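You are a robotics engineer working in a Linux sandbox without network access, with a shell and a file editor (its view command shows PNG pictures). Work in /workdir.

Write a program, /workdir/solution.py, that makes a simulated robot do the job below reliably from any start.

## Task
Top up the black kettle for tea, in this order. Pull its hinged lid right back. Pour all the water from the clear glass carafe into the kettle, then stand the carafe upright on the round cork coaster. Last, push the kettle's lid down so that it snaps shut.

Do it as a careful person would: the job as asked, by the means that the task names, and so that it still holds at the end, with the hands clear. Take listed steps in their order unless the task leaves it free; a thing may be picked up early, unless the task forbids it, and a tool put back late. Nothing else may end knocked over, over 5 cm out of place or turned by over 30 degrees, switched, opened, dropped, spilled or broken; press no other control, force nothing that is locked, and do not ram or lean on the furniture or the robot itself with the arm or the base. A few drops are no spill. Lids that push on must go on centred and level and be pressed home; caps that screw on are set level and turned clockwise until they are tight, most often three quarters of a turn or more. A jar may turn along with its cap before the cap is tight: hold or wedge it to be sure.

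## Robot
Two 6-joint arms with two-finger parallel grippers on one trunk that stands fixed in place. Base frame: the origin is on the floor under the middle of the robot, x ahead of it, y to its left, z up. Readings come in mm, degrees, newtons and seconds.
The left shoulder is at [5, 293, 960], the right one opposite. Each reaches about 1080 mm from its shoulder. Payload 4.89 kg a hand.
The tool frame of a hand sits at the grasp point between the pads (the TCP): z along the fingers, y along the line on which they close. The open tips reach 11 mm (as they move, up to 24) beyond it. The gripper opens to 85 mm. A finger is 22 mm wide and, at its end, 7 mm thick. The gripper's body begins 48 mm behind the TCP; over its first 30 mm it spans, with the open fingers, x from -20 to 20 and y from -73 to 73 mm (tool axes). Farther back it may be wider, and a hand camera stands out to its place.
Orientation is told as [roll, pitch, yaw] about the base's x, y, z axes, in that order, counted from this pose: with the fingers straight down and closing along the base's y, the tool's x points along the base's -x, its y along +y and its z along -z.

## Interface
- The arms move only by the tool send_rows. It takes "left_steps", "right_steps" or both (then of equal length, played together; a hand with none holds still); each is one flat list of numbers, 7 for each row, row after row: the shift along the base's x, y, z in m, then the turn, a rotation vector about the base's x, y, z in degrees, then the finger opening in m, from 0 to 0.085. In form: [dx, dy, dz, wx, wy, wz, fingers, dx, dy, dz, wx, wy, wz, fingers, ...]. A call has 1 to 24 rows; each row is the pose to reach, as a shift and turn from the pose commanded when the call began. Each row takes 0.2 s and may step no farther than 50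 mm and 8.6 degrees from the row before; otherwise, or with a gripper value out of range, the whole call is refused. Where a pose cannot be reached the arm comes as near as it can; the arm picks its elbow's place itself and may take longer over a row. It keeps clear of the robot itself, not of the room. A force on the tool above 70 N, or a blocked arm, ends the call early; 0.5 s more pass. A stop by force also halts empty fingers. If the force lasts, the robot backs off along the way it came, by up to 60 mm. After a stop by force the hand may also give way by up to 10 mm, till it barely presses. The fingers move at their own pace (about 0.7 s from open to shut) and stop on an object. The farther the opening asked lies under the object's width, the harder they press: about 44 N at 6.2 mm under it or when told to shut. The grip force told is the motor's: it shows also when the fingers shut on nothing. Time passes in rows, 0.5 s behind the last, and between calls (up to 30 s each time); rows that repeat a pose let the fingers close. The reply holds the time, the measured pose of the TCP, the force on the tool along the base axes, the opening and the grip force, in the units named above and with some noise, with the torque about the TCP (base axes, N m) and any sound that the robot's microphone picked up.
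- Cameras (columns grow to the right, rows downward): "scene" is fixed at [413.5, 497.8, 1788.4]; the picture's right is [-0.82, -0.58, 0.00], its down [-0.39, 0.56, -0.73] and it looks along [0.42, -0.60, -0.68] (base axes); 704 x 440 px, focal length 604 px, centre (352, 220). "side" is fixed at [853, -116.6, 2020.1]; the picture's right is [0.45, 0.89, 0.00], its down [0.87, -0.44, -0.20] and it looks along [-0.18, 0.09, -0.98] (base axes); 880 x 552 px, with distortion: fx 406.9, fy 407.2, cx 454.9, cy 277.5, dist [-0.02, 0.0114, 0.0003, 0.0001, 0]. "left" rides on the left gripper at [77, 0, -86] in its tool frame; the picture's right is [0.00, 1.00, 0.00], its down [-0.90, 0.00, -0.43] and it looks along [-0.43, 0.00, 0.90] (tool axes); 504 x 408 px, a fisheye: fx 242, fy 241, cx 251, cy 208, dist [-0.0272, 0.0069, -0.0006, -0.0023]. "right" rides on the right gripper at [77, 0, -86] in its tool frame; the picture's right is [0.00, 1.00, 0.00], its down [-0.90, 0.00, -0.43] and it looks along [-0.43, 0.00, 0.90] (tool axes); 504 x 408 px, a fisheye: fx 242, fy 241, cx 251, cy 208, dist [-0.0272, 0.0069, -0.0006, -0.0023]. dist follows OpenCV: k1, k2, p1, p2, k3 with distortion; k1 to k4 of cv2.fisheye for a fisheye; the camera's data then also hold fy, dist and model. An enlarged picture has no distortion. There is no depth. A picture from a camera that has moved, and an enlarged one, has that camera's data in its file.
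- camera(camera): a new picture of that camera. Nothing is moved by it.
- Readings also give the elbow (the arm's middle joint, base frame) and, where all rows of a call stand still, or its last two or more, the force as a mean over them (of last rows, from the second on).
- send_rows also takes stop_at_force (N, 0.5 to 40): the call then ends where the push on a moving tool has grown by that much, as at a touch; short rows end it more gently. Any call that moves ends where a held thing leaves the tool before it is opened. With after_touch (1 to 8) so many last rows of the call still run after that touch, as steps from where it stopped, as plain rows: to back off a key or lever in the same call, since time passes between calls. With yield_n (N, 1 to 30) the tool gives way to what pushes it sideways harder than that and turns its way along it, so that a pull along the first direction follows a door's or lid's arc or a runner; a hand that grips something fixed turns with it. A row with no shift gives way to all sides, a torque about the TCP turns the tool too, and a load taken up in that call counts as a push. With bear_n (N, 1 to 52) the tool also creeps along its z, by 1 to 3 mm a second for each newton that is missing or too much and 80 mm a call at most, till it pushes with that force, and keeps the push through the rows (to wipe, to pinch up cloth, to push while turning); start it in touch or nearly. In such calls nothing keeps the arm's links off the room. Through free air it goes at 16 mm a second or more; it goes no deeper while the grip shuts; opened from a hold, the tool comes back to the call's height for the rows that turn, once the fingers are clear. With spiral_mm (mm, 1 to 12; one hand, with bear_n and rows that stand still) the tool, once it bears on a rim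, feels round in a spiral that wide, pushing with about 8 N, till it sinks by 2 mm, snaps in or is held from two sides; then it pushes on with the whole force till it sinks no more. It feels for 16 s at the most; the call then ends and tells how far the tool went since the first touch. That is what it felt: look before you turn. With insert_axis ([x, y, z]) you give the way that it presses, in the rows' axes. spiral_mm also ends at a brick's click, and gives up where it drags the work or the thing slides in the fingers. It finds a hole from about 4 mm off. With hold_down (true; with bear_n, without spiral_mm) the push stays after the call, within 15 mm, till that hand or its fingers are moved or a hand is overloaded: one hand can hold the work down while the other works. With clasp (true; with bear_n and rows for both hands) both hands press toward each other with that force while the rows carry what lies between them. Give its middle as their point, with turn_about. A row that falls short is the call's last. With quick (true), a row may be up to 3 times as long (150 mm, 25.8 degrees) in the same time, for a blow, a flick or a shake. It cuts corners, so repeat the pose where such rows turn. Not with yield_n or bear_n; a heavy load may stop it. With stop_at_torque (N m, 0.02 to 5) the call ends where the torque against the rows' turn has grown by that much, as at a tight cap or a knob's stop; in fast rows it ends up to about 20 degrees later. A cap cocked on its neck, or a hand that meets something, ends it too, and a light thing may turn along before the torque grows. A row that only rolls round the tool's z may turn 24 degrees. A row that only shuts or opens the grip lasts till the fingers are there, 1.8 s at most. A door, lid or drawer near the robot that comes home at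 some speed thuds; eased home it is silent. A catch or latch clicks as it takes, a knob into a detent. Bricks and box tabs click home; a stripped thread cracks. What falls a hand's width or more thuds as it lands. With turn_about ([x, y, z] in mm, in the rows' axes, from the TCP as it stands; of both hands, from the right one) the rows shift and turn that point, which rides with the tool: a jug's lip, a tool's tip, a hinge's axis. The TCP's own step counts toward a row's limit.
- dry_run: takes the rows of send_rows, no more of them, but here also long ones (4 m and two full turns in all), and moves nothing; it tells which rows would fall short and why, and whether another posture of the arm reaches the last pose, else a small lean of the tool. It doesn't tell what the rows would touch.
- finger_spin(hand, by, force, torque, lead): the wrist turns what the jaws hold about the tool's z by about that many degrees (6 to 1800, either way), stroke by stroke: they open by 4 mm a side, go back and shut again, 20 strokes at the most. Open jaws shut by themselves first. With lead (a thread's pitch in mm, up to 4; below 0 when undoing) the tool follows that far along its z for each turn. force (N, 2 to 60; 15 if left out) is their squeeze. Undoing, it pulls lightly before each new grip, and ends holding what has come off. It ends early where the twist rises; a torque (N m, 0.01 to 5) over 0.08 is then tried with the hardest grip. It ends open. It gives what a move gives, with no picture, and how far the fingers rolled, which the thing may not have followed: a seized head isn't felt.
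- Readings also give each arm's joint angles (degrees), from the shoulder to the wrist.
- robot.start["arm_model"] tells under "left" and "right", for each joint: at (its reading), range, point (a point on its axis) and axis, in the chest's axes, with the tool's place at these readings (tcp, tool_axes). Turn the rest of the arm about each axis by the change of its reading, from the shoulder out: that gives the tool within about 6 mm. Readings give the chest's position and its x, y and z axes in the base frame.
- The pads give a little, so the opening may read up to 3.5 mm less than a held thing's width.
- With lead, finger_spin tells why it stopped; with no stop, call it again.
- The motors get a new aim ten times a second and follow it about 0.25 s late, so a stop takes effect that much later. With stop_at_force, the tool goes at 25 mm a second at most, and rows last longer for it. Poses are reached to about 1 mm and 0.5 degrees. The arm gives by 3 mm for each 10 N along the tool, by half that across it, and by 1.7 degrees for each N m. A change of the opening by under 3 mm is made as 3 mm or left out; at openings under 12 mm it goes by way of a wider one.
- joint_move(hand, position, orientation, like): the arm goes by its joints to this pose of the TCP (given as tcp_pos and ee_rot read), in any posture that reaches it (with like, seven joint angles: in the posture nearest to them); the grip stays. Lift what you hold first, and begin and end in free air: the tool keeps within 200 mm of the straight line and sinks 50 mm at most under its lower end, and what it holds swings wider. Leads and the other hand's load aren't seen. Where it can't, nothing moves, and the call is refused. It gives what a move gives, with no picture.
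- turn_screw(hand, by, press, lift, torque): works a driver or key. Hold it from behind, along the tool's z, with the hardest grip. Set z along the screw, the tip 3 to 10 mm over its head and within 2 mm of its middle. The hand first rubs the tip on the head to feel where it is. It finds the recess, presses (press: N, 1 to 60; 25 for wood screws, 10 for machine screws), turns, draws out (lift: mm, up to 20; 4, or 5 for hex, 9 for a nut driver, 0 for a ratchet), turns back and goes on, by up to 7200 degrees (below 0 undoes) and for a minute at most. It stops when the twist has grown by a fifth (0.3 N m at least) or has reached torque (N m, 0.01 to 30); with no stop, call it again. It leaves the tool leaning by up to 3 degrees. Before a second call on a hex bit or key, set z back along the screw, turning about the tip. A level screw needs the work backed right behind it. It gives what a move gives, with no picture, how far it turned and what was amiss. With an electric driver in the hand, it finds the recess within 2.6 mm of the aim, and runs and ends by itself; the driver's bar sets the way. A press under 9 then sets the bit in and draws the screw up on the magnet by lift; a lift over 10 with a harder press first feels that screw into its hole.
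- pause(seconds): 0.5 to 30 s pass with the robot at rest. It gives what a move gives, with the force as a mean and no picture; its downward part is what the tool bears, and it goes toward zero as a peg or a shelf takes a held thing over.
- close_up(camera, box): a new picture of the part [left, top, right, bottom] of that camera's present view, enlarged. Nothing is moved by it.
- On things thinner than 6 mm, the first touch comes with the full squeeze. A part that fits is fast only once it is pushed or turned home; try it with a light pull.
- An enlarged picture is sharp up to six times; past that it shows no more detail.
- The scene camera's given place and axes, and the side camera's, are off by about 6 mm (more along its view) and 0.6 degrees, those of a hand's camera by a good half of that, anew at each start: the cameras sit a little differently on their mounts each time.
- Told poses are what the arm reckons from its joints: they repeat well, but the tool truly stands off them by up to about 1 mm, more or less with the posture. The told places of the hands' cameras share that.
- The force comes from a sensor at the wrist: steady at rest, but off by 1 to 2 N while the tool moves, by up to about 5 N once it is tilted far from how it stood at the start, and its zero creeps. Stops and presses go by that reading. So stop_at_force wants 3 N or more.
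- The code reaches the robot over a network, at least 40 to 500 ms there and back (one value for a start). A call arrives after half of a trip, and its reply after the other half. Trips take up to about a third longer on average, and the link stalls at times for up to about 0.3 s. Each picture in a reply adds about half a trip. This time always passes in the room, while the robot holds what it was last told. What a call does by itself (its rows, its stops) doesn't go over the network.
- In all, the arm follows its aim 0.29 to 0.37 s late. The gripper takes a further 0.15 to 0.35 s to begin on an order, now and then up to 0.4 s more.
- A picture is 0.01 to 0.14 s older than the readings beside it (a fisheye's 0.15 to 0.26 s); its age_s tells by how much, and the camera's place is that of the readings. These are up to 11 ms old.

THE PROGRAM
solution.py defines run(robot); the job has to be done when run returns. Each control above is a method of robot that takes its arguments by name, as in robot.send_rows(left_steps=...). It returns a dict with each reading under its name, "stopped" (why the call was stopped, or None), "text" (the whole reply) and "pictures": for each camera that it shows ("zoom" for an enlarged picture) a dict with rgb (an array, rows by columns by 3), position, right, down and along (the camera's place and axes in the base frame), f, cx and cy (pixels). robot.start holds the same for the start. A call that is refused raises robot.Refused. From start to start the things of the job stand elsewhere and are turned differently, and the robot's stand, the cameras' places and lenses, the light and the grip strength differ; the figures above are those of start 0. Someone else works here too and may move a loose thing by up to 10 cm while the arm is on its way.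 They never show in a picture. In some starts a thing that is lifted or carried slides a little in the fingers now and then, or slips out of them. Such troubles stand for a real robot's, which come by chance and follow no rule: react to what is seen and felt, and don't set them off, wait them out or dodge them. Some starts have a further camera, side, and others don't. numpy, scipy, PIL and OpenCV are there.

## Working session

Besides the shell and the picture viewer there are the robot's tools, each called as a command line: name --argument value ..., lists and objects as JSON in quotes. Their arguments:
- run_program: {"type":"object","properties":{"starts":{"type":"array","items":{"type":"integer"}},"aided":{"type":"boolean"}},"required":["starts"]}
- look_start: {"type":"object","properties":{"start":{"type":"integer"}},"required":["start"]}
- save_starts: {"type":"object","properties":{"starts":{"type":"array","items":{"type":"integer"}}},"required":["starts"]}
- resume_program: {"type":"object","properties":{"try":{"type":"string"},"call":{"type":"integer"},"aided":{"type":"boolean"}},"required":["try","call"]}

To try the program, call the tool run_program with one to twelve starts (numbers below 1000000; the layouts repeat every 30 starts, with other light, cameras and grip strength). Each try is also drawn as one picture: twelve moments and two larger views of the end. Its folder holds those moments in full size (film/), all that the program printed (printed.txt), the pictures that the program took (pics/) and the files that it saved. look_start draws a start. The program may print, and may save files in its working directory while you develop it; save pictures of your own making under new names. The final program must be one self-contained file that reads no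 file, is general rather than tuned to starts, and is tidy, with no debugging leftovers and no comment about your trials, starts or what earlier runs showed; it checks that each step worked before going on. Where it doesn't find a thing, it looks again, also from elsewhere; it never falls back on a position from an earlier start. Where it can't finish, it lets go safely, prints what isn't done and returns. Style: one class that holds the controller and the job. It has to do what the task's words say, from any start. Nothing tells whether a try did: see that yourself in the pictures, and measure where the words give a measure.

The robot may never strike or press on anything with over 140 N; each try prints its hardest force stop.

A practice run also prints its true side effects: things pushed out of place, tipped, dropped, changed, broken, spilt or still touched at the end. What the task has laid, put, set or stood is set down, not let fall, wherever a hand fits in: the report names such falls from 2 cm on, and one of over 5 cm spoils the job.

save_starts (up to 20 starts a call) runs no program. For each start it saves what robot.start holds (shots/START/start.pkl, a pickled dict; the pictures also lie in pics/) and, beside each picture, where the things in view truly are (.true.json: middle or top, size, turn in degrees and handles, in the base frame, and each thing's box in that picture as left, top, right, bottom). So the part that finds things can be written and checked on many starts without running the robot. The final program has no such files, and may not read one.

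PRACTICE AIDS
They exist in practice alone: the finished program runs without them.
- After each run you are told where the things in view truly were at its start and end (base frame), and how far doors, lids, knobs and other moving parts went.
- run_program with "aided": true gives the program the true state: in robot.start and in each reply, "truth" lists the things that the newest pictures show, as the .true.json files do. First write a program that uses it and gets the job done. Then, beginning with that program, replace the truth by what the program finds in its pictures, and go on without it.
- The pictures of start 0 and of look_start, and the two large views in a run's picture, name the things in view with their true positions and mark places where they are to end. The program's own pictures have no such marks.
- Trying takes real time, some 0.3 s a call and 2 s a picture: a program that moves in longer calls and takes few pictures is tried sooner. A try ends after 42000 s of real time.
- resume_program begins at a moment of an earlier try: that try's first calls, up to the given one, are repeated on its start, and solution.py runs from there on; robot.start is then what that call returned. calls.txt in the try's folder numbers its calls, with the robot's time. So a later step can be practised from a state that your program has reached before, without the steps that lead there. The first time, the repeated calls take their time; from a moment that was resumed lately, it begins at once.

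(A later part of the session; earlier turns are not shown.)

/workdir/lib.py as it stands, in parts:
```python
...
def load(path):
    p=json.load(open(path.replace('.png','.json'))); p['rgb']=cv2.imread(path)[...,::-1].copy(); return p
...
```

```bash
cd /workdir && ls -la && cat ctl.py && cat job.py
```

```text
total 96
drwxr-xr-x  7 agent agent 4096 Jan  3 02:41 .
drwxr-xr-x 22 root  root  4096 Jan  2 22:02 ..
-rw-r--r--  1 agent agent 2310 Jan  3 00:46 ctl.py
-rw-r--r--  1 agent agent 7180 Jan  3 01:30 job.py
-rw-r--r--  1 agent agent 3002 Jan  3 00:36 lib.py
-rw-r--r--  1 agent agent  587 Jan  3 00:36 mos.py
drwxr-xr-x  2 agent agent 4096 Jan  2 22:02 pics
drwxr-xr-x 10 agent agent 4096 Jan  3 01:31 runs
drwxr-xr-x 22 agent agent 4096 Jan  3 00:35 shots
-rw-r--r--  1 agent agent 9490 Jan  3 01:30 solution.py
drwxr-xr-x  3 agent agent 4096 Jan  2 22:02 start0
-rw-r--r--  1 agent agent 1031 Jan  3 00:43 t1.py
-rw-r--r--  1 agent agent 1100 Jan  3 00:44 t2.py
-rw-r--r--  1 agent agent 1082 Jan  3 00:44 t3.py
-rw-r--r--  1 agent agent  210 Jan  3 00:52 t4.py
-rw-r--r--  1 agent agent 2533 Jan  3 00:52 t5.py
-rw-r--r--  1 agent agent 1024 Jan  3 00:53 t6.py
-rw-r--r--  1 agent agent  441 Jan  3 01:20 t7.py
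-rw-r--r--  1 agent agent 2563 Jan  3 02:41 t8.py
-rw-r--r--  1 agent agent  294 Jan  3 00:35 tr.py
drwxr-xr-x  2 agent agent 4096 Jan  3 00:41 view
import numpy as np
from scipy.spatial.transform import Rotation as Rot
R0=np.diag([-1.,1,-1]); Z=np.array([0,0,1.])
def rot_of(rpy): return Rot.from_euler('xyz',rpy,degrees=True).as_matrix()@R0
def frame(z,xhint=(0,0,-1)):
    z=np.array(z,float);z/=np.linalg.norm(z);x=np.array(xhint,float);x-=z*(x@z);x/=np.linalg.norm(x)
    return np.column_stack([x,np.cross(z,x),z])
def hv(a): a=np.radians(a); return np.array([np.cos(a),np.sin(a),0])
def aim(head,pitch): return frame(hv(head)*np.cos(np.radians(pitch))-Z*np.sin(np.radians(pitch)),-hv(head)*np.sin(np.radians(pitch))-Z*np.cos(np.radians(pitch)))
def rotv(axis,deg): return Rot.from_rotvec(np.asarray(axis,float)*deg,degrees=True).as_matrix()
class C:
    def __init__(s,r): s.r=r; s.st=r.start; s.w={h:85 for h in ('left','right')}
    def pose(s,h): return np.array(s.st[h+'_tcp_pos']),rot_of(s.st[h+'_ee_rot'])
    def log(s,h,tag=''):
        st=s.st
        extra=[k+':'+str(v) for k,v in st.items() if not k.startswith(('left','right','chest')) and k not in ('text','t','truth','pictures','stopped')]
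        lid=[t.get('now') for t in st.get('truth',[]) if t['name']=='kettle lid']
        print(tag,st['t'],h[0],st['stopped'] or '',st[h+'_tcp_pos'],'F',st.get(h+'_mean force',st[h+'_contact_force']),'M',st[h+'_moment'],'w',st[h+'_gripper_width'],st[h+'_finger_force'],lid,*extra)
    def path(s,h,poses,w=None,tag='',**k):
        if w is not None: s.w[h]=w
        while poses:
            part,poses=poses[:24],poses[24:]
            p0,Ra=s.pose(h); rows=[]
            for p,R in part: rows+=[*((p-p0)/1000),*Rot.from_matrix(R@Ra.T).as_rotvec(degrees=True),s.w[h]/1000]
            s.st=s.r.send_rows(**{h+'_steps':[float(v) for v in rows]},**k); s.log(h,tag)
            if s.st['stopped']: return False
        return True
    def go(s,h,p,R=None,w=None,step=45,turn=8,**k):
        p0,Ra=s.pose(h); R=Ra if R is None else R; p=np.array(p,float); rv=Rot.from_matrix(R@Ra.T).as_rotvec(degrees=True)
        n=int(max(np.linalg.norm(p-p0)/step,np.linalg.norm(rv)/turn))+1
        return s.path(h,[(p0+(p-p0)*i/n,rotv(rv,i/n)@Ra) for i in range(1,n+1)],w,**k)
    def grip(s,h,w,n=3): return s.path(h,[s.pose(h)]*n,w,tag='grip')
    def wait(s,h,t=.5): s.st=s.r.pause(seconds=t); s.log(h,'wait')
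    def zoom(s,cam,P,rad):
        import lib
import pickle
S=np.array([(0,130,110),(30,78,80),(45,55,66),(60,35,54),(75,26,43),(90,25,29),(100,25,23),(110,25,20),(122,25,20)],float)
def pour_pose(K,th):
    r,up=[np.interp(th,S[:,0],S[:,i]) for i in (1,2)]
    d=hv(-48);Rt=rotv(np.cross(Z,d),th)
    lip=np.array([K[0],K[1],1057+up])+r*hv(165)
    R=Rt@aim(42,0)
    return lip+Rt@(-36*d-54*Z)-3*R[:,2],R
def around(K,a,ha,b,hb):
    va,vb=(a-K)[:2],(b-K)[:2]
    aa,ab=[np.degrees(np.arctan2(v[1],v[0]))%360 for v in (va,vb)]
    n=int(np.linalg.norm(a-b)/22)+2;out=[]
    for i in range(1,n+1):
        t=i/n;t=t*t*(3-2*t)*.5+t*.5;an=aa+(ab-aa)*t
        r=max(np.linalg.norm(va)*(1-t)+np.linalg.norm(vb)*t,np.interp(an,[170,240],[160,205]))
        p=K+r*hv(an);p[2]=a[2]+(b[2]-a[2])*t
        out.append((p,aim(ha+(hb-ha)*t,0)))
    return out
class D(C):
    def __init__(s,r):
        super().__init__(r); s.data=[]; s.T={}; s.upd(r.start)
        for k,p in r.start['pictures'].items(): s.keep('start',k,p)
    def upd(s,st):
        for t in st.get('truth',[]):
            o=s.T.get(t['name'])
            if o and t['name'] in ('carafe','coaster','kettle') and not s.__dict__.get('held') and np.linalg.norm(np.subtract(o['centre'],t['centre']))>4: print('MOVED',t['name'],o['centre'],t['centre'],t['tilt'])
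            s.T[t['name']]=t
    def log(s,h,tag=''):
        s.upd(s.st)
        if s.st['stopped']: s.st['stopped']=s.st['stopped'][:110]
        s.st={k:v for k,v in s.st.items() if not k.startswith('stopped in')}
        super().log(h,tag)
    def keep(s,tag,cam,p):
        s.data.append(dict(tag=tag,cam=cam,pic=p,truth={k:dict(v) for k,v in s.T.items()},tool={h:s.pose(h) for h in ('left','right')},width={h:s.st[h+'_gripper_width'] for h in ('left','right')}))
    def pic(s,tag,cam,box=None):
        r=s.r.camera(camera=cam) if box is None else s.r.close_up(camera=cam,box=[int(v) for v in box])
        s.upd(r); s.keep(tag,cam,list(r['pictures'].values())[0])
    def shot(s,tag,cam,P,rad):
        p,R=s.pose(cam);o=p+R@[77,0,-86];v=R.T@(np.array(P)-o)
        x,y,z=v[1],v@[-.903,0,-.43],v@[-.43,0,.903];r=np.hypot(x,y);t=np.arctan2(r,z)
        u,w=251+242*t*x/r,208+242*t*y/r;h=242*np.arctan(rad/np.linalg.norm(v))
        s.pic(tag,cam,[max(0,u-h),max(0,w-h),min(504,u+h),min(408,w+h)])
    def look(s,h,eye,P,w=85):
        v=np.array(P,float)-eye
        R=aim(np.degrees(np.arctan2(v[1],v[0])),np.degrees(np.arctan2(-v[2],np.hypot(*v[:2])))+8)
        s.go(h,np.array(eye)-R@[77,0,-86],R,w=w)
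    def at(s,n): return np.array(s.T[n]['centre'])
def run(robot):
    c=D(robot)
    try: job(c)
    finally: pickle.dump(c.data,open('data.pkl','wb'))
def job(c):
    for h in ('left','right'): c.pic('fingers',h,[121,190,381,350])
    def home(h):
        R=aim(-20,50) if h=='left' else aim(12,50)
        c.go(h,np.array([350,200 if h=='left' else -220,1380])-R@[77,0,-86],R,w=85)
    for h in ('left','right'):
        home(h); c.pic('survey',h); c.pic('surveyzoom',h,[131,10,371,250])
    c.pic('fingers2','left',[121,190,381,350])
    c.shot('far carafe','right',c.at('carafe')+[10,-10,0],190)
    c.shot('far carafe','left',c.at('carafe')+[10,-10,0],190)
    knob=np.array(c.T['kettle lid']['handles'][0])
    c.look('left',knob-hv(-10)*280+Z*35,knob-Z*40); c.shot('kettleA','left',knob-Z*40,150)
    c.look('left',knob-hv(-50)*230+Z*30,knob-Z*20); c.shot('kettleB','left',knob-Z*20,110)
    knob=np.array(c.T['kettle lid']['handles'][0]); piv=np.array(c.T['kettle lid']['pivot']);K=piv+[0,62,0]
    R=aim(-30,18)
    p=knob+R[:,2]*(-12)-R[:,0]*4.5
    c.go('left',p-R[:,2]*60+Z*15,R,w=50)
    c.shot('kettleC','left',knob,60)
    c.go('left',p,R,step=15)
    c.grip('left',10)
    pk,Rk=c.pose('left')
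    def at(a): Q=rotv([1,0,0],a); return piv+Q@(pk-piv),Q@Rk
    for a in (2,3,4,5): c.path('left',[at(a-.5),at(a)],tag=str(a))
    c.path('left',[at(a) for a in (7,10,*range(14,80,5),81,82,82.5)])
    c.grip('left',50)
    p,R=c.pose('left')
    c.go('left',p-R[:,2]*70)
    c.look('left',knob-hv(-35)*280+Z*70,knob); c.shot('open','left',knob,150)
    home('left')
    for _ in range(3):
        Cf=c.at('carafe');Cf[2]=1041
        head=np.degrees(np.arctan2(Cf[1]+420,Cf[0]-60))+3
        R=aim(head,0)
        c.look('right',Cf-R[:,2]*300+Z*190,Cf-Z*60); c.shot('carafeA','right',Cf-Z*70,170)
        if np.linalg.norm((c.at('carafe')-Cf)[:2])>4: continue
        c.go('right',Cf-R[:,2]*110,R); c.pic('carafeB','right'); c.shot('carafeBz','right',Cf-Z*40,120)
        if np.linalg.norm((c.at('carafe')-Cf)[:2])>4: continue
        c.go('right',Cf-R[:,2]*55,R,step=20); c.pic('carafeC','right')
        if np.linalg.norm((c.at('carafe')-Cf)[:2])<4: break
        c.go('right',Cf-R[:,2]*150,R)
    c.go('right',Cf-R[:,2]*3,R,step=20)
    c.wait('right')
    c.grip('right',0); c.held=True
    c.pic('held0','right')
    def where(tag):
        t=c.T['carafe'];p,R=c.pose('right');print(tag,'in hand',np.round(R.T@(np.array(t['centre'])-p),1),t['tilt'],t['centre'])
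    where('grip')
    c.go('right',c.pose('right')[0]+Z*70,step=10)
    c.wait('right');where('lift')
    p0,R0_=pour_pose(K,0)
    c.path('right',around(K,c.pose('right')[0],head,p0,42))
    c.pic('held1','right');where('carried')
    c.shot('prepour','left',K-Z*30,200)
    c.path('right',[pour_pose(K,t) for t in np.arange(4,73,4)]);where('72')
    c.pic('held72','right')
    c.path('right',[pour_pose(K,t) for t in np.arange(73,97,1)]);where('96')
    c.path('right',[pour_pose(K,t) for t in np.arange(97,121,1)]);where('120')
    c.wait('right',1);c.wait('right',1)
    c.path('right',[pour_pose(K,t) for t in np.arange(115,-1,-5)])
    c.wait('right')
    c.pic('held2','right');where('back')
    O=c.at('coaster');O[2]=1047
    h2=np.degrees(np.arctan2(O[1]+420,O[0]-60))+15;R=aim(h2,0)
    c.path('right',around(K,c.pose('right')[0],42,O-R[:,2]*3+Z*50,h2))
    c.look('left',np.array([min(O[0]-130,K[0]-330),O[1]+330,845+380]),O-Z*130)
    c.shot('hover','left',O-Z*90,200); c.pic('held3','right');where('hover')
    O=c.at('coaster');O[2]=1047
    c.go('right',O-R[:,2]*3+Z*50,R,step=15)
    c.go('right',O-R[:,2]*3+Z*12,R,step=15)
    c.shot('hover2','left',O-Z*150,130)
    c.go('right',O-R[:,2]*3-Z*10,R,step=1,stop_at_force=4)
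    c.wait('right')
    c.grip('right',85)
    c.go('right',c.pose('right')[0]-R[:,2]*70,step=20)
    c.shot('stood','left',O-Z*90,200)
    print('final',c.at('carafe')-c.at('coaster'))
    c.go('right',c.pose('right')[0]+Z*150)
    home('right')
    c.look('left',knob-hv(-35)*280+Z*70,knob)
    p,R=at(82)
    c.go('left',p-R[:,2]*70,R,w=50)
    c.go('left',p,R,step=15)
    c.grip('left',10)
    c.path('left',[at(a) for a in (80,77,74,*range(70,9,-5),7,5,3.5,2.5)])
    c.grip('left',50)
    p,R=c.pose('left')
    c.go('left',p-R[:,2]*60+Z*15)
    c.shot('ajar','left',knob,60)
    tip=knob+Z*5+hv(-30)*2-R@[11,0,24]
    c.go('left',tip+Z*25-R[:,2]*20,w=0); c.go('left',tip+Z*8)
    for f in (8,8,10,12):
        c.go('left',c.pose('left')[0]-Z*12,step=.6,stop_at_force=f); print('depth',c.pose('left')[0]-tip)
        if 'click' in c.st['text']: break
    c.go('left',tip+Z*25)
    c.go('left',p-R[:,2]*60+Z*15,w=50)
    c.shot('shut','left',knob,60)
    home('left')
```

```bash
cd /workdir && cat lib.py tr.py mos.py t8.py && ls runs
```

```text
import numpy as np, cv2, json
from scipy.spatial.transform import Rotation as Rot
R0=np.diag([-1.,1,-1])
def rot_of(rpy): return Rot.from_euler('xyz',rpy,degrees=True).as_matrix()@R0
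def rpy_of(R): return Rot.from_matrix(R@R0.T).as_euler('xyz',degrees=True)
def project(p,P):
    P=np.asarray(P,float); d=P-np.asarray(p['position'])
    x=d@np.asarray(p['right']); y=d@np.asarray(p['down']); z=d@np.asarray(p['along'])
    m=p.get('model'); fy=p.get('fy',p['f'])
    if m=='fisheye':
        r=np.hypot(x,y)+1e-9; t=np.arctan2(r,z); k=p['dist']; t2=t*t
        td=t*(1+t2*(k[0]+t2*(k[1]+t2*(k[2]+t2*k[3])))); a=x*td/r; b=y*td/r
    else:
        a=x/z;b=y/z
        if m is not None and 'dist' in p:
            k1,k2,p1,p2,k3=p['dist']; r2=a*a+b*b; s=1+r2*(k1+r2*(k2+r2*k3))
            a,b=a*s+2*p1*a*b+p2*(r2+2*a*a), b*s+p1*(r2+2*b*b)+2*p2*a*b
    return np.stack([p['f']*a+p['cx'],fy*b+p['cy']],-1)
def ray(p,uv):
    uv=np.asarray(uv,float); a=(uv[...,0]-p['cx'])/p['f']; b=(uv[...,1]-p['cy'])/p.get('fy',p['f'])
    m=p.get('model')
    if m=='fisheye':
        td=np.hypot(a,b)+1e-9; t=td.copy(); k=p['dist']
        for _ in range(10):
            t2=t*t; t=td/(1+t2*(k[0]+t2*(k[1]+t2*(k[2]+t2*k[3]))))
        x=np.sin(t)*a/td;y=np.sin(t)*b/td;z=np.cos(t)
    else:
        x,y=a,b
        if m is not None and 'dist' in p:
            k1,k2,p1,p2,k3=p['dist']
            for _ in range(8):
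                r2=x*x+y*y; s=1+r2*(k1+r2*(k2+r2*k3))
                x,y=(a-2*p1*x*y-p2*(r2+2*x*x))/s,(b-p1*(r2+2*y*y)-2*p2*x*y)/s
        z=np.ones_like(x)
    d=x[...,None]*np.asarray(p['right'])+y[...,None]*np.asarray(p['down'])+z[...,None]*np.asarray(p['along'])
    return d/np.linalg.norm(d,axis=-1,keepdims=True)
def hit(p,uv,z):
    d=ray(p,uv); o=np.asarray(p['position']); return o+d*((z-o[2])/d[...,2])[...,None]
def load(path):
    p=json.load(open(path.replace('.png','.json'))); p['rgb']=cv2.imread(path)[...,::-1].copy(); return p
def fk(m,q):
    R=np.eye(3);t=np.zeros(3);pts=[];axs=[]
    for i in range(7):
        a=np.array(m['axis'][i]);c=np.array(m['point'][i])
        pts.append(R@c+t);axs.append(R@a)
        if not a.any(): continue
        Ri=Rot.from_rotvec(a/np.linalg.norm(a)*np.radians(q[i]-m['at'][i])).as_matrix()
        t=t+R@(c-Ri@c);R=R@Ri
    return R@np.array(m['tcp'])+t+[0,0,960],R@np.array(m['tool_axes']).T,np.array(pts)+[0,0,960],np.array(axs)
def ik(m,p,R,q0,n=60):
    q=np.array(q0,float);lo,hi=np.array(m['range']).T
    for _ in range(n):
        pp,RR,pts,axs=fk(m,q)
        e=np.r_[p-pp,200*Rot.from_matrix(R@RR.T).as_rotvec()]
        if np.linalg.norm(e)<0.05: break
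        J=np.vstack([np.cross(axs,pp-pts).T,200*axs.T])
        dq=np.degrees(J.T@np.linalg.solve(J@J.T+25*np.eye(6),e))
        q=np.clip(q+dq*min(1,20/np.abs(dq).max()),lo,hi)
    return q,np.linalg.norm(e)
def frame(z,xhint):
    z=np.array(z,float);z/=np.linalg.norm(z);x=np.array(xhint,float);x-=z*(x@z);x/=np.linalg.norm(x)
    return np.column_stack([x,np.cross(z,x),z])
import json,glob,pickle,numpy as np
def truth(s):
    T={}
    for f in sorted(glob.glob(f'/workdir/shots/{s}/pics/*.true.json')):
        for t in json.load(open(f))['things']: T.setdefault(t['name'],t)
    return T
def start(s): return pickle.load(open(f'/workdir/shots/{s}/start.pkl','rb'))
import sys,cv2,numpy as np
out=sys.argv[1];cols=int(sys.argv[2]);H=int(sys.argv[3]);g=float(sys.argv[4])
ims=[]
for f in sys.argv[5:]:
    im=cv2.imread(f); im=cv2.resize(im,(int(im.shape[1]*H/im.shape[0]),H),interpolation=cv2.INTER_AREA if H<im.shape[0] else cv2.INTER_CUBIC)
    im=(255*(im/255.)**g).astype(np.uint8)
    cv2.putText(im,f.split('/')[-1][:-4],(4,14),0,0.45,(0,255,255),1); ims.append(im)
rows=[np.hstack(ims[i:i+cols]) for i in range(0,len(ims),cols)]
W=max(r.shape[1] for r in rows)
cv2.imwrite(out,np.vstack([np.pad(r,((0,0),(0,W-r.shape[1]),(0,0))) for r in rows]))
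from ctl import *
from tr import truth
def hand_balls(w):
    B=[(0,0,-70,32),(-44,0,-95,19),(-44,0,-113,19),(84,9,-101,21),(84,-9,-101,21),(55,0,-112,14)]+[(0,0,z,39) for z in range(-125,-270,-28)]
    for s in (-1,1): B+=[(0,s*(w/2+17),-32,17),(0,s*(w/3+33),-54,18),(0,s*(w/5+43),-75,19)]
    return np.array(B,float)
def arm(side,p,R,w):
    z=R[:,2];base=np.array([60,420*side,960.]);W=p-242*z-base
    phi=np.arctan2(W[1],W[0])+side*np.arcsin(134/np.hypot(*W[:2]))
    n=np.array([-np.sin(phi),np.cos(phi),0]);e=np.array([np.cos(phi),np.sin(phi),0])
    u=np.cross(z,n);s=np.linalg.norm(u);u/=s
    w1=W-100*u;a,h=w1@e,w1[2];d=np.hypot(a,h)
    if d>806 or s<0.4: return None
    ang=np.arctan2(h,a)+np.arccos((425**2+d*d-392**2)/(2*425*d))
    el=425*(e*np.cos(ang)+Z*np.sin(ang));j=a*e+h*Z
    P=[w1+t*u for t in (-20,20,60)]+[w1+side*n*t for t in (45,90,155)]+[j+(el-j)*t for t in np.linspace(0,1,9)]
    H=hand_balls(w)
    return np.vstack([np.c_[H[:,:3]@R.T+p,H[:,3]],np.c_[np.array(P)+base,np.full(len(P),41)]])
def round_gap(B,c,prof):
    h,r=np.array(prof,float).T;hs=np.arange(h[0],h[-1]+1,5);rs=np.interp(hs,h,r)
    rho=np.hypot(B[:,0]-c[0],B[:,1]-c[1])
    return (np.hypot(np.maximum(rho[:,None]-rs,0),B[:,2:3]-845-hs).min(1)-B[:,3]).min()
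CAR=[(0,48.5),(112,48.5),(188,26.5),(205,26.5),(250,36)];KET=[(0,88),(22,88),(23,78),(212,61),(225,35)]
def gap(A,B): return (np.linalg.norm(A[:,None,:3]-B[None,:,:3],axis=2)-A[:,3:4]-B[:,3]).min()
if __name__=='__main__':
  for s in range(20):
    T=truth(s);K=np.array(T['kettle']['centre'])+[0,31,0];K[2]=0;Cf=T['carafe']['centre']
    out=[]
    for name,pt,tan in (('top',(0,-88,1041),(0,1,0)),('corner',(0,-110,1033),(0,.707,.707)),('vert',(0,-120,1000),(0,0,1))):
      best=[]
      for lh in (-30,-40):
        RL=aim(lh,18);L=arm(1,K+[0,13,1083]-12*RL[:,2]-4.5*RL[:,0],RL,50)
        for hd in range(-10,91,10):
          for pi in range(15,76,10):
            z=aim(hd,pi)[:,2]
            if abs(z@tan)>0.75: continue
            for f in (1,-1):
              y=np.cross(z,tan)*f;y/=np.linalg.norm(y);R=np.column_stack([np.cross(y,z),y,z])
              g=[]
              for back in (6,60):
                A=arm(-1,K+pt-back*z,R,45)
                if A is None: break
                g.append((round_gap(A,Cf,CAR),round_gap(A,K,KET)+10,gap(A,L),(A[:,2]-A[:,3]).min()-845))
              else:
                g=np.min(g,0);best.append((int(g.min()),lh,hd,pi,f))
      best.sort(reverse=True);out.append((name,best[0] if best else None))
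    print(s,K[:2],np.subtract(Cf[:2],K[:2]),out)
002_start0
003_start3
004_start13
005_start13
006_start30
006_start32
006_start35
006_start37
```

```bash
cd /workdir && ls runs/006_start32 runs/006_start32/pics | head -80 && python3 -c "
import pickle
d=pickle.load(open('runs/006_start32/data.pkl','rb'))
for e in d: print(e['tag'],e['cam'],e['pic']['rgb'].shape,round(e['pic']['f']))
import json
print(json.dumps({k:v for k,v in d[-1]['truth'].items() if k in ('kettle','kettle lid','carafe','coaster')},indent=0)[:2500])
print(list(d[-1]['truth']))
"
```

```text
runs/006_start32:
calls.txt
data.pkl
film
film.png
pics
printed.txt
solution.py

runs/006_start32/pics:
000_left.json
000_left.png
000_right.json
000_right.png
000_scene.json
000_scene.png
000_side.json
000_side.png
001_zoom.json
001_zoom.png
002_zoom.json
002_zoom.png
004_left.json
004_left.png
005_zoom.json
005_zoom.png
007_right.json
007_right.png
008_zoom.json
008_zoom.png
009_zoom.json
009_zoom.png
010_zoom.json
010_zoom.png
011_zoom.json
011_zoom.png
014_zoom.json
014_zoom.png
016_zoom.json
016_zoom.png
018_zoom.json
018_zoom.png
032_zoom.json
032_zoom.png
035_zoom.json
035_zoom.png
038_right.json
038_right.png
039_zoom.json
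039_zoom.png
041_right.json
041_right.png
046_right.json
046_right.png
051_right.json
051_right.png
052_zoom.json
052_zoom.png
054_right.json
054_right.png
064_right.json
064_right.png
068_zoom.json
068_zoom.png
069_right.json
069_right.png
072_zoom.json
072_zoom.png
078_zoom.json
078_zoom.png
091_zoom.json
091_zoom.png
099_zoom.json
099_zoom.png
start scene (440, 704, 3) 604
start right (408, 504, 3) 242
start left (408, 504, 3) 242
start side (552, 880, 3) 696
fingers left (504, 504, 3) 356
fingers right (504, 504, 3) 356
survey left (408, 504, 3) 242
surveyzoom left (504, 504, 3) 326
survey right (408, 504, 3) 242
surveyzoom right (504, 504, 3) 326
fingers2 left (504, 504, 3) 356
far carafe right (504, 504, 3) 862
far carafe left (504, 504, 3) 943
kettleA left (504, 504, 3) 356
kettleB left (504, 504, 3) 413
kettleC left (504, 504, 3) 669
open left (504, 504, 3) 351
carafeA right (504, 504, 3) 457
carafeB right (408, 504, 3) 242
carafeBz right (504, 504, 3) 296
carafeC right (408, 504, 3) 242
held0 right (408, 504, 3) 242
held1 right (408, 504, 3) 242
prepour left (504, 504, 3) 658
held72 right (408, 504, 3) 242
held2 right (408, 504, 3) 242
hover left (504, 504, 3) 454
held3 right (408, 504, 3) 242
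hover2 left (504, 504, 3) 784
stood left (504, 504, 3) 456
ajar left (504, 504, 3) 663
shut left (504, 504, 3) 663
{
"kettle lid": {
"name": "kettle lid",
"centre": [
850.0,
134.0,
1060.0
],
"handles": [
[
850.0,
151.0,
1083.0
]
],
"moves": "turns",
"axis": [
1.0,
0.0,
0.0
],
"pivot": [
850.0,
76.0,
1060.0
],
"now": -0.0,
"shut_open": [
0.0,
82.0
]
},
"carafe": {
"name": "carafe",
"centre": [
574.0,
-177.0,
976.0
],
"size": [
98.0,
98.0,
250.0
],
"yaw": 9.0,
"tilt": 0,
"foot_top_z": [
851.0,
1101.0
]
},
"kettle": {
"name": "kettle",
"centre": [
850.0,
106.0,
959.0
],
"size": [
219.0,
156.0,
196.0
],
"yaw": -90.0,
"tilt": 0,
"foot_top_z": [
861.0,
1057.0
],
"handles": [
[
850.0,
13.0,
974.0
]
]
},
"coaster": {
"name": "coaster",
"centre": [
573.0,
-178.0,
848.0
],
"size": [
100.0,
100.0,
6.0
],
"yaw": 174.0,
"tilt": 0,
"foot_top_z": [
845.0,
851.0
]
}
}
['kettle lid', 'carafe', 'kettle', 'coaster', 'kettle switch', 'kettle base', 'filled tea infuser', 'espresso cup', 'tall glass', 'kitchen scale tare button', 'lid', 'kettle base plug', 'sunflower oil bottle', 'kettle base cord', 'popcorn scoop', 'top sink counter drawer', 'kitchen scale', 'plug', 'tap spout', 'biscuit crumb']
```

View /workdir/start0/pics/000_scene.png

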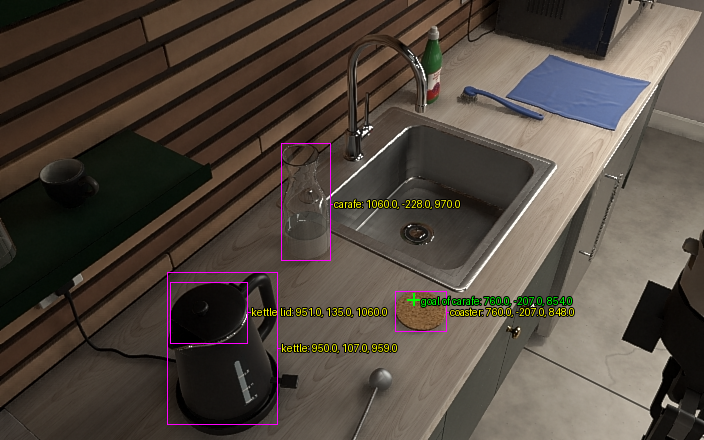

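```bash
cd /workdir && cat > dm.py <<'E'
import sys,pickle,cv2,numpy as np
def tile(ims,cols,H):
    ims=[cv2.resize(im,(int(im.shape[1]*H/im.shape[0]),H),interpolation=cv2.INTER_AREA if H<im.shape[0] else cv2.INTER_CUBIC) for im in ims]
    rows=[np.hstack(ims[i:i+cols]) for i in range(0,len(ims),cols)]
    W=max(r.shape[1] for r in rows)
    return np.vstack([np.pad(r,((0,0),(0,W-r.shape[1]),(0,0))) for r in rows])
def show(rgb,g=0.6,label=None):
    im=np.ascontiguousarray((255*(rgb[...,::-1]/255.)**g).astype(np.uint8))
    if label: cv2.putText(im,label,(4,16),0,0.55,(0,255,255),1)
    return im
if __name__=='__main__':
    out,cols,H,tags=sys.argv[1],int(sys.argv[2]),int(sys.argv[3]),sys.argv[4].split(',')
    ims=[]
    for r in sys.argv[5:]:
        for e in pickle.load(open(f'runs/{r}/data.pkl','rb')):
            if e['tag'] in tags or e['tag']+':'+e['cam'] in tags: ims.append(show(e['pic']['rgb'],0.6,r[4:]+' '+e['tag']+' '+e['cam']))
    cv2.imwrite(out,tile(ims,cols,H))
E
python3 dm.py view/a.png 4 420 'survey,surveyzoom,far carafe,kettleA,kettleB,kettleC,open,carafeA,carafeBz' 006_start32
```

```text
(no output)
```

View /workdir/view/a.png

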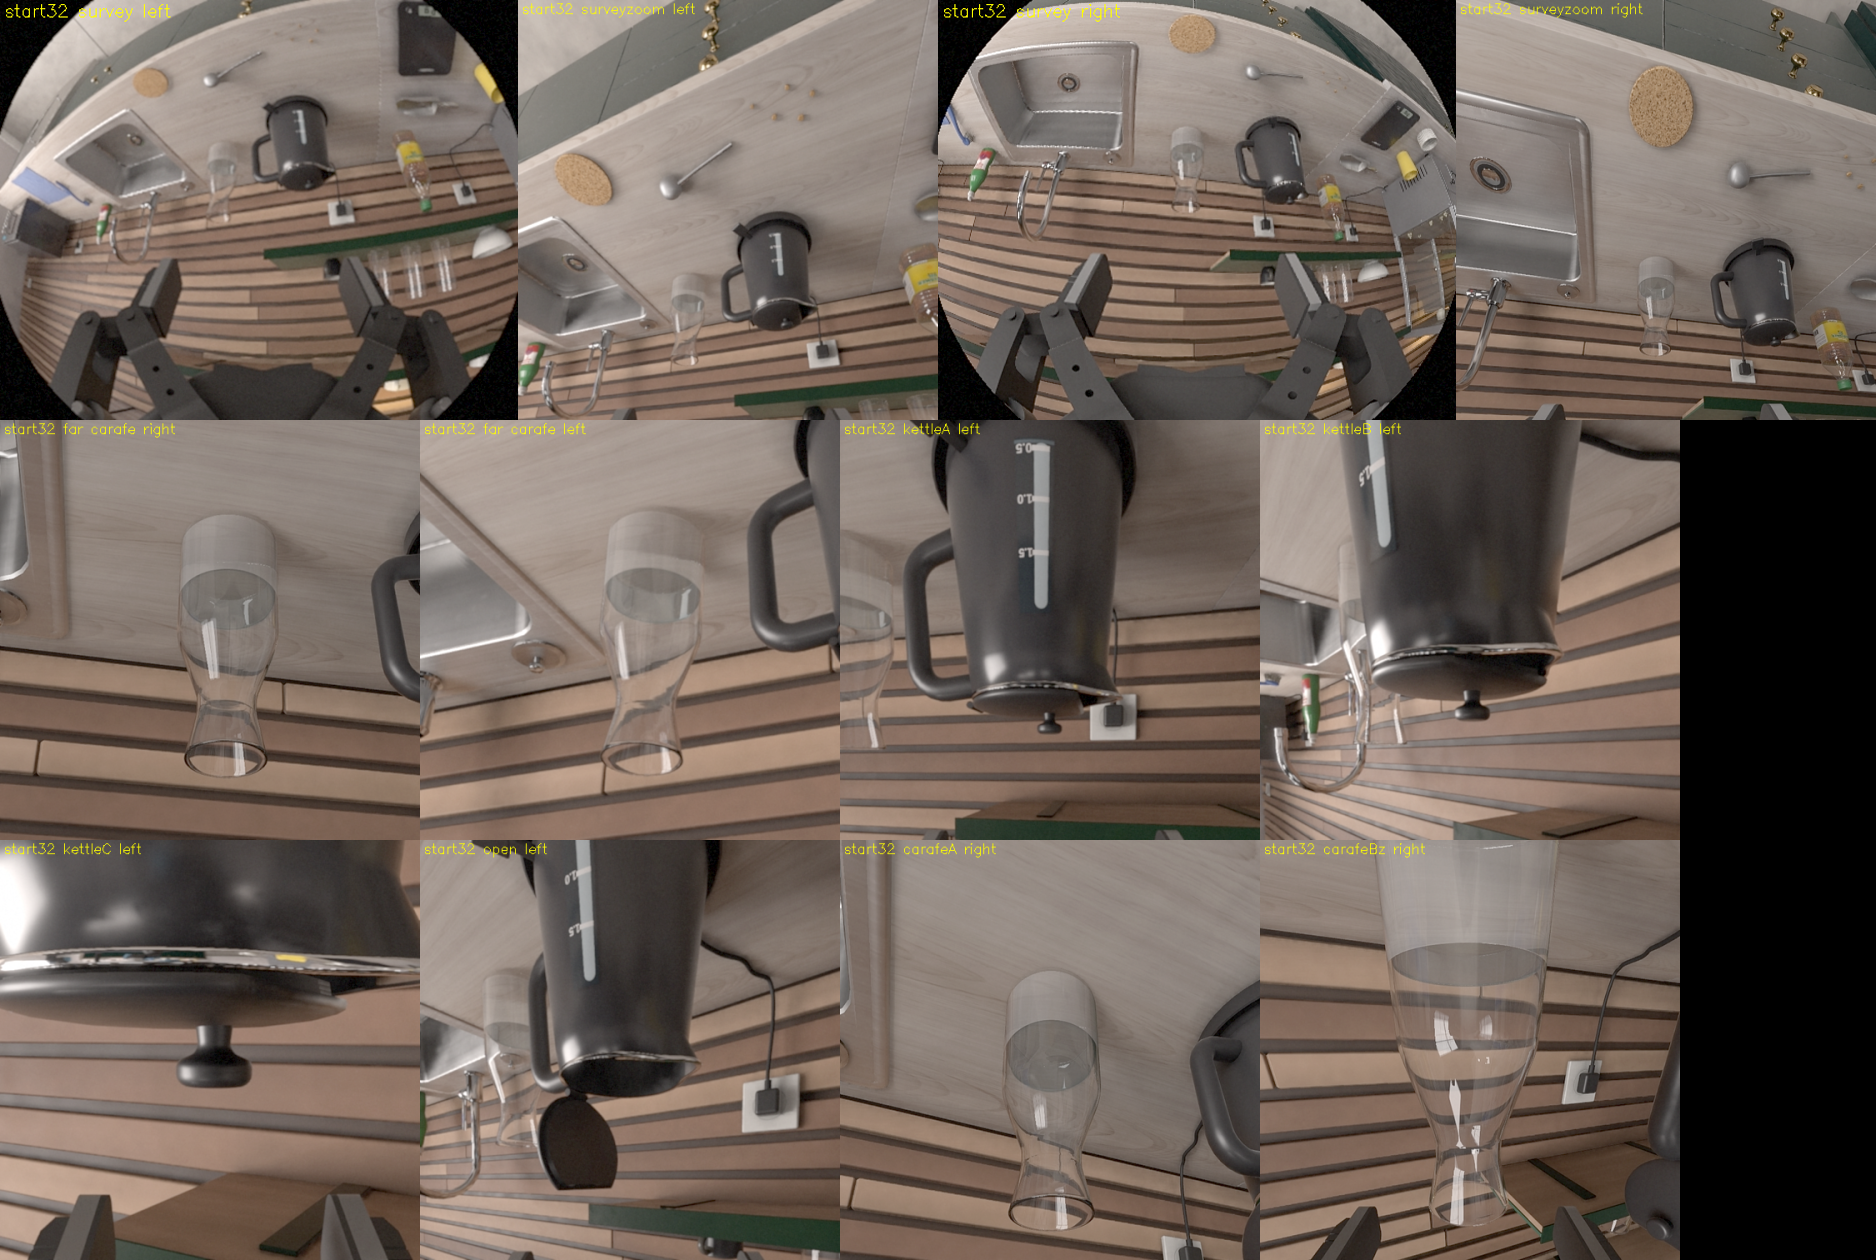

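```bash
cd /workdir && python3 dm.py view/a.png 4 420 'fingers' 006_start30 006_start32 006_start35 006_start37; python3 dm.py view/b.png 4 400 'carafeB,carafeC,held0,held1,prepour,held72,held2,hover,hover2,stood,ajar,shut' 006_start32
```

```text
(no output)
```

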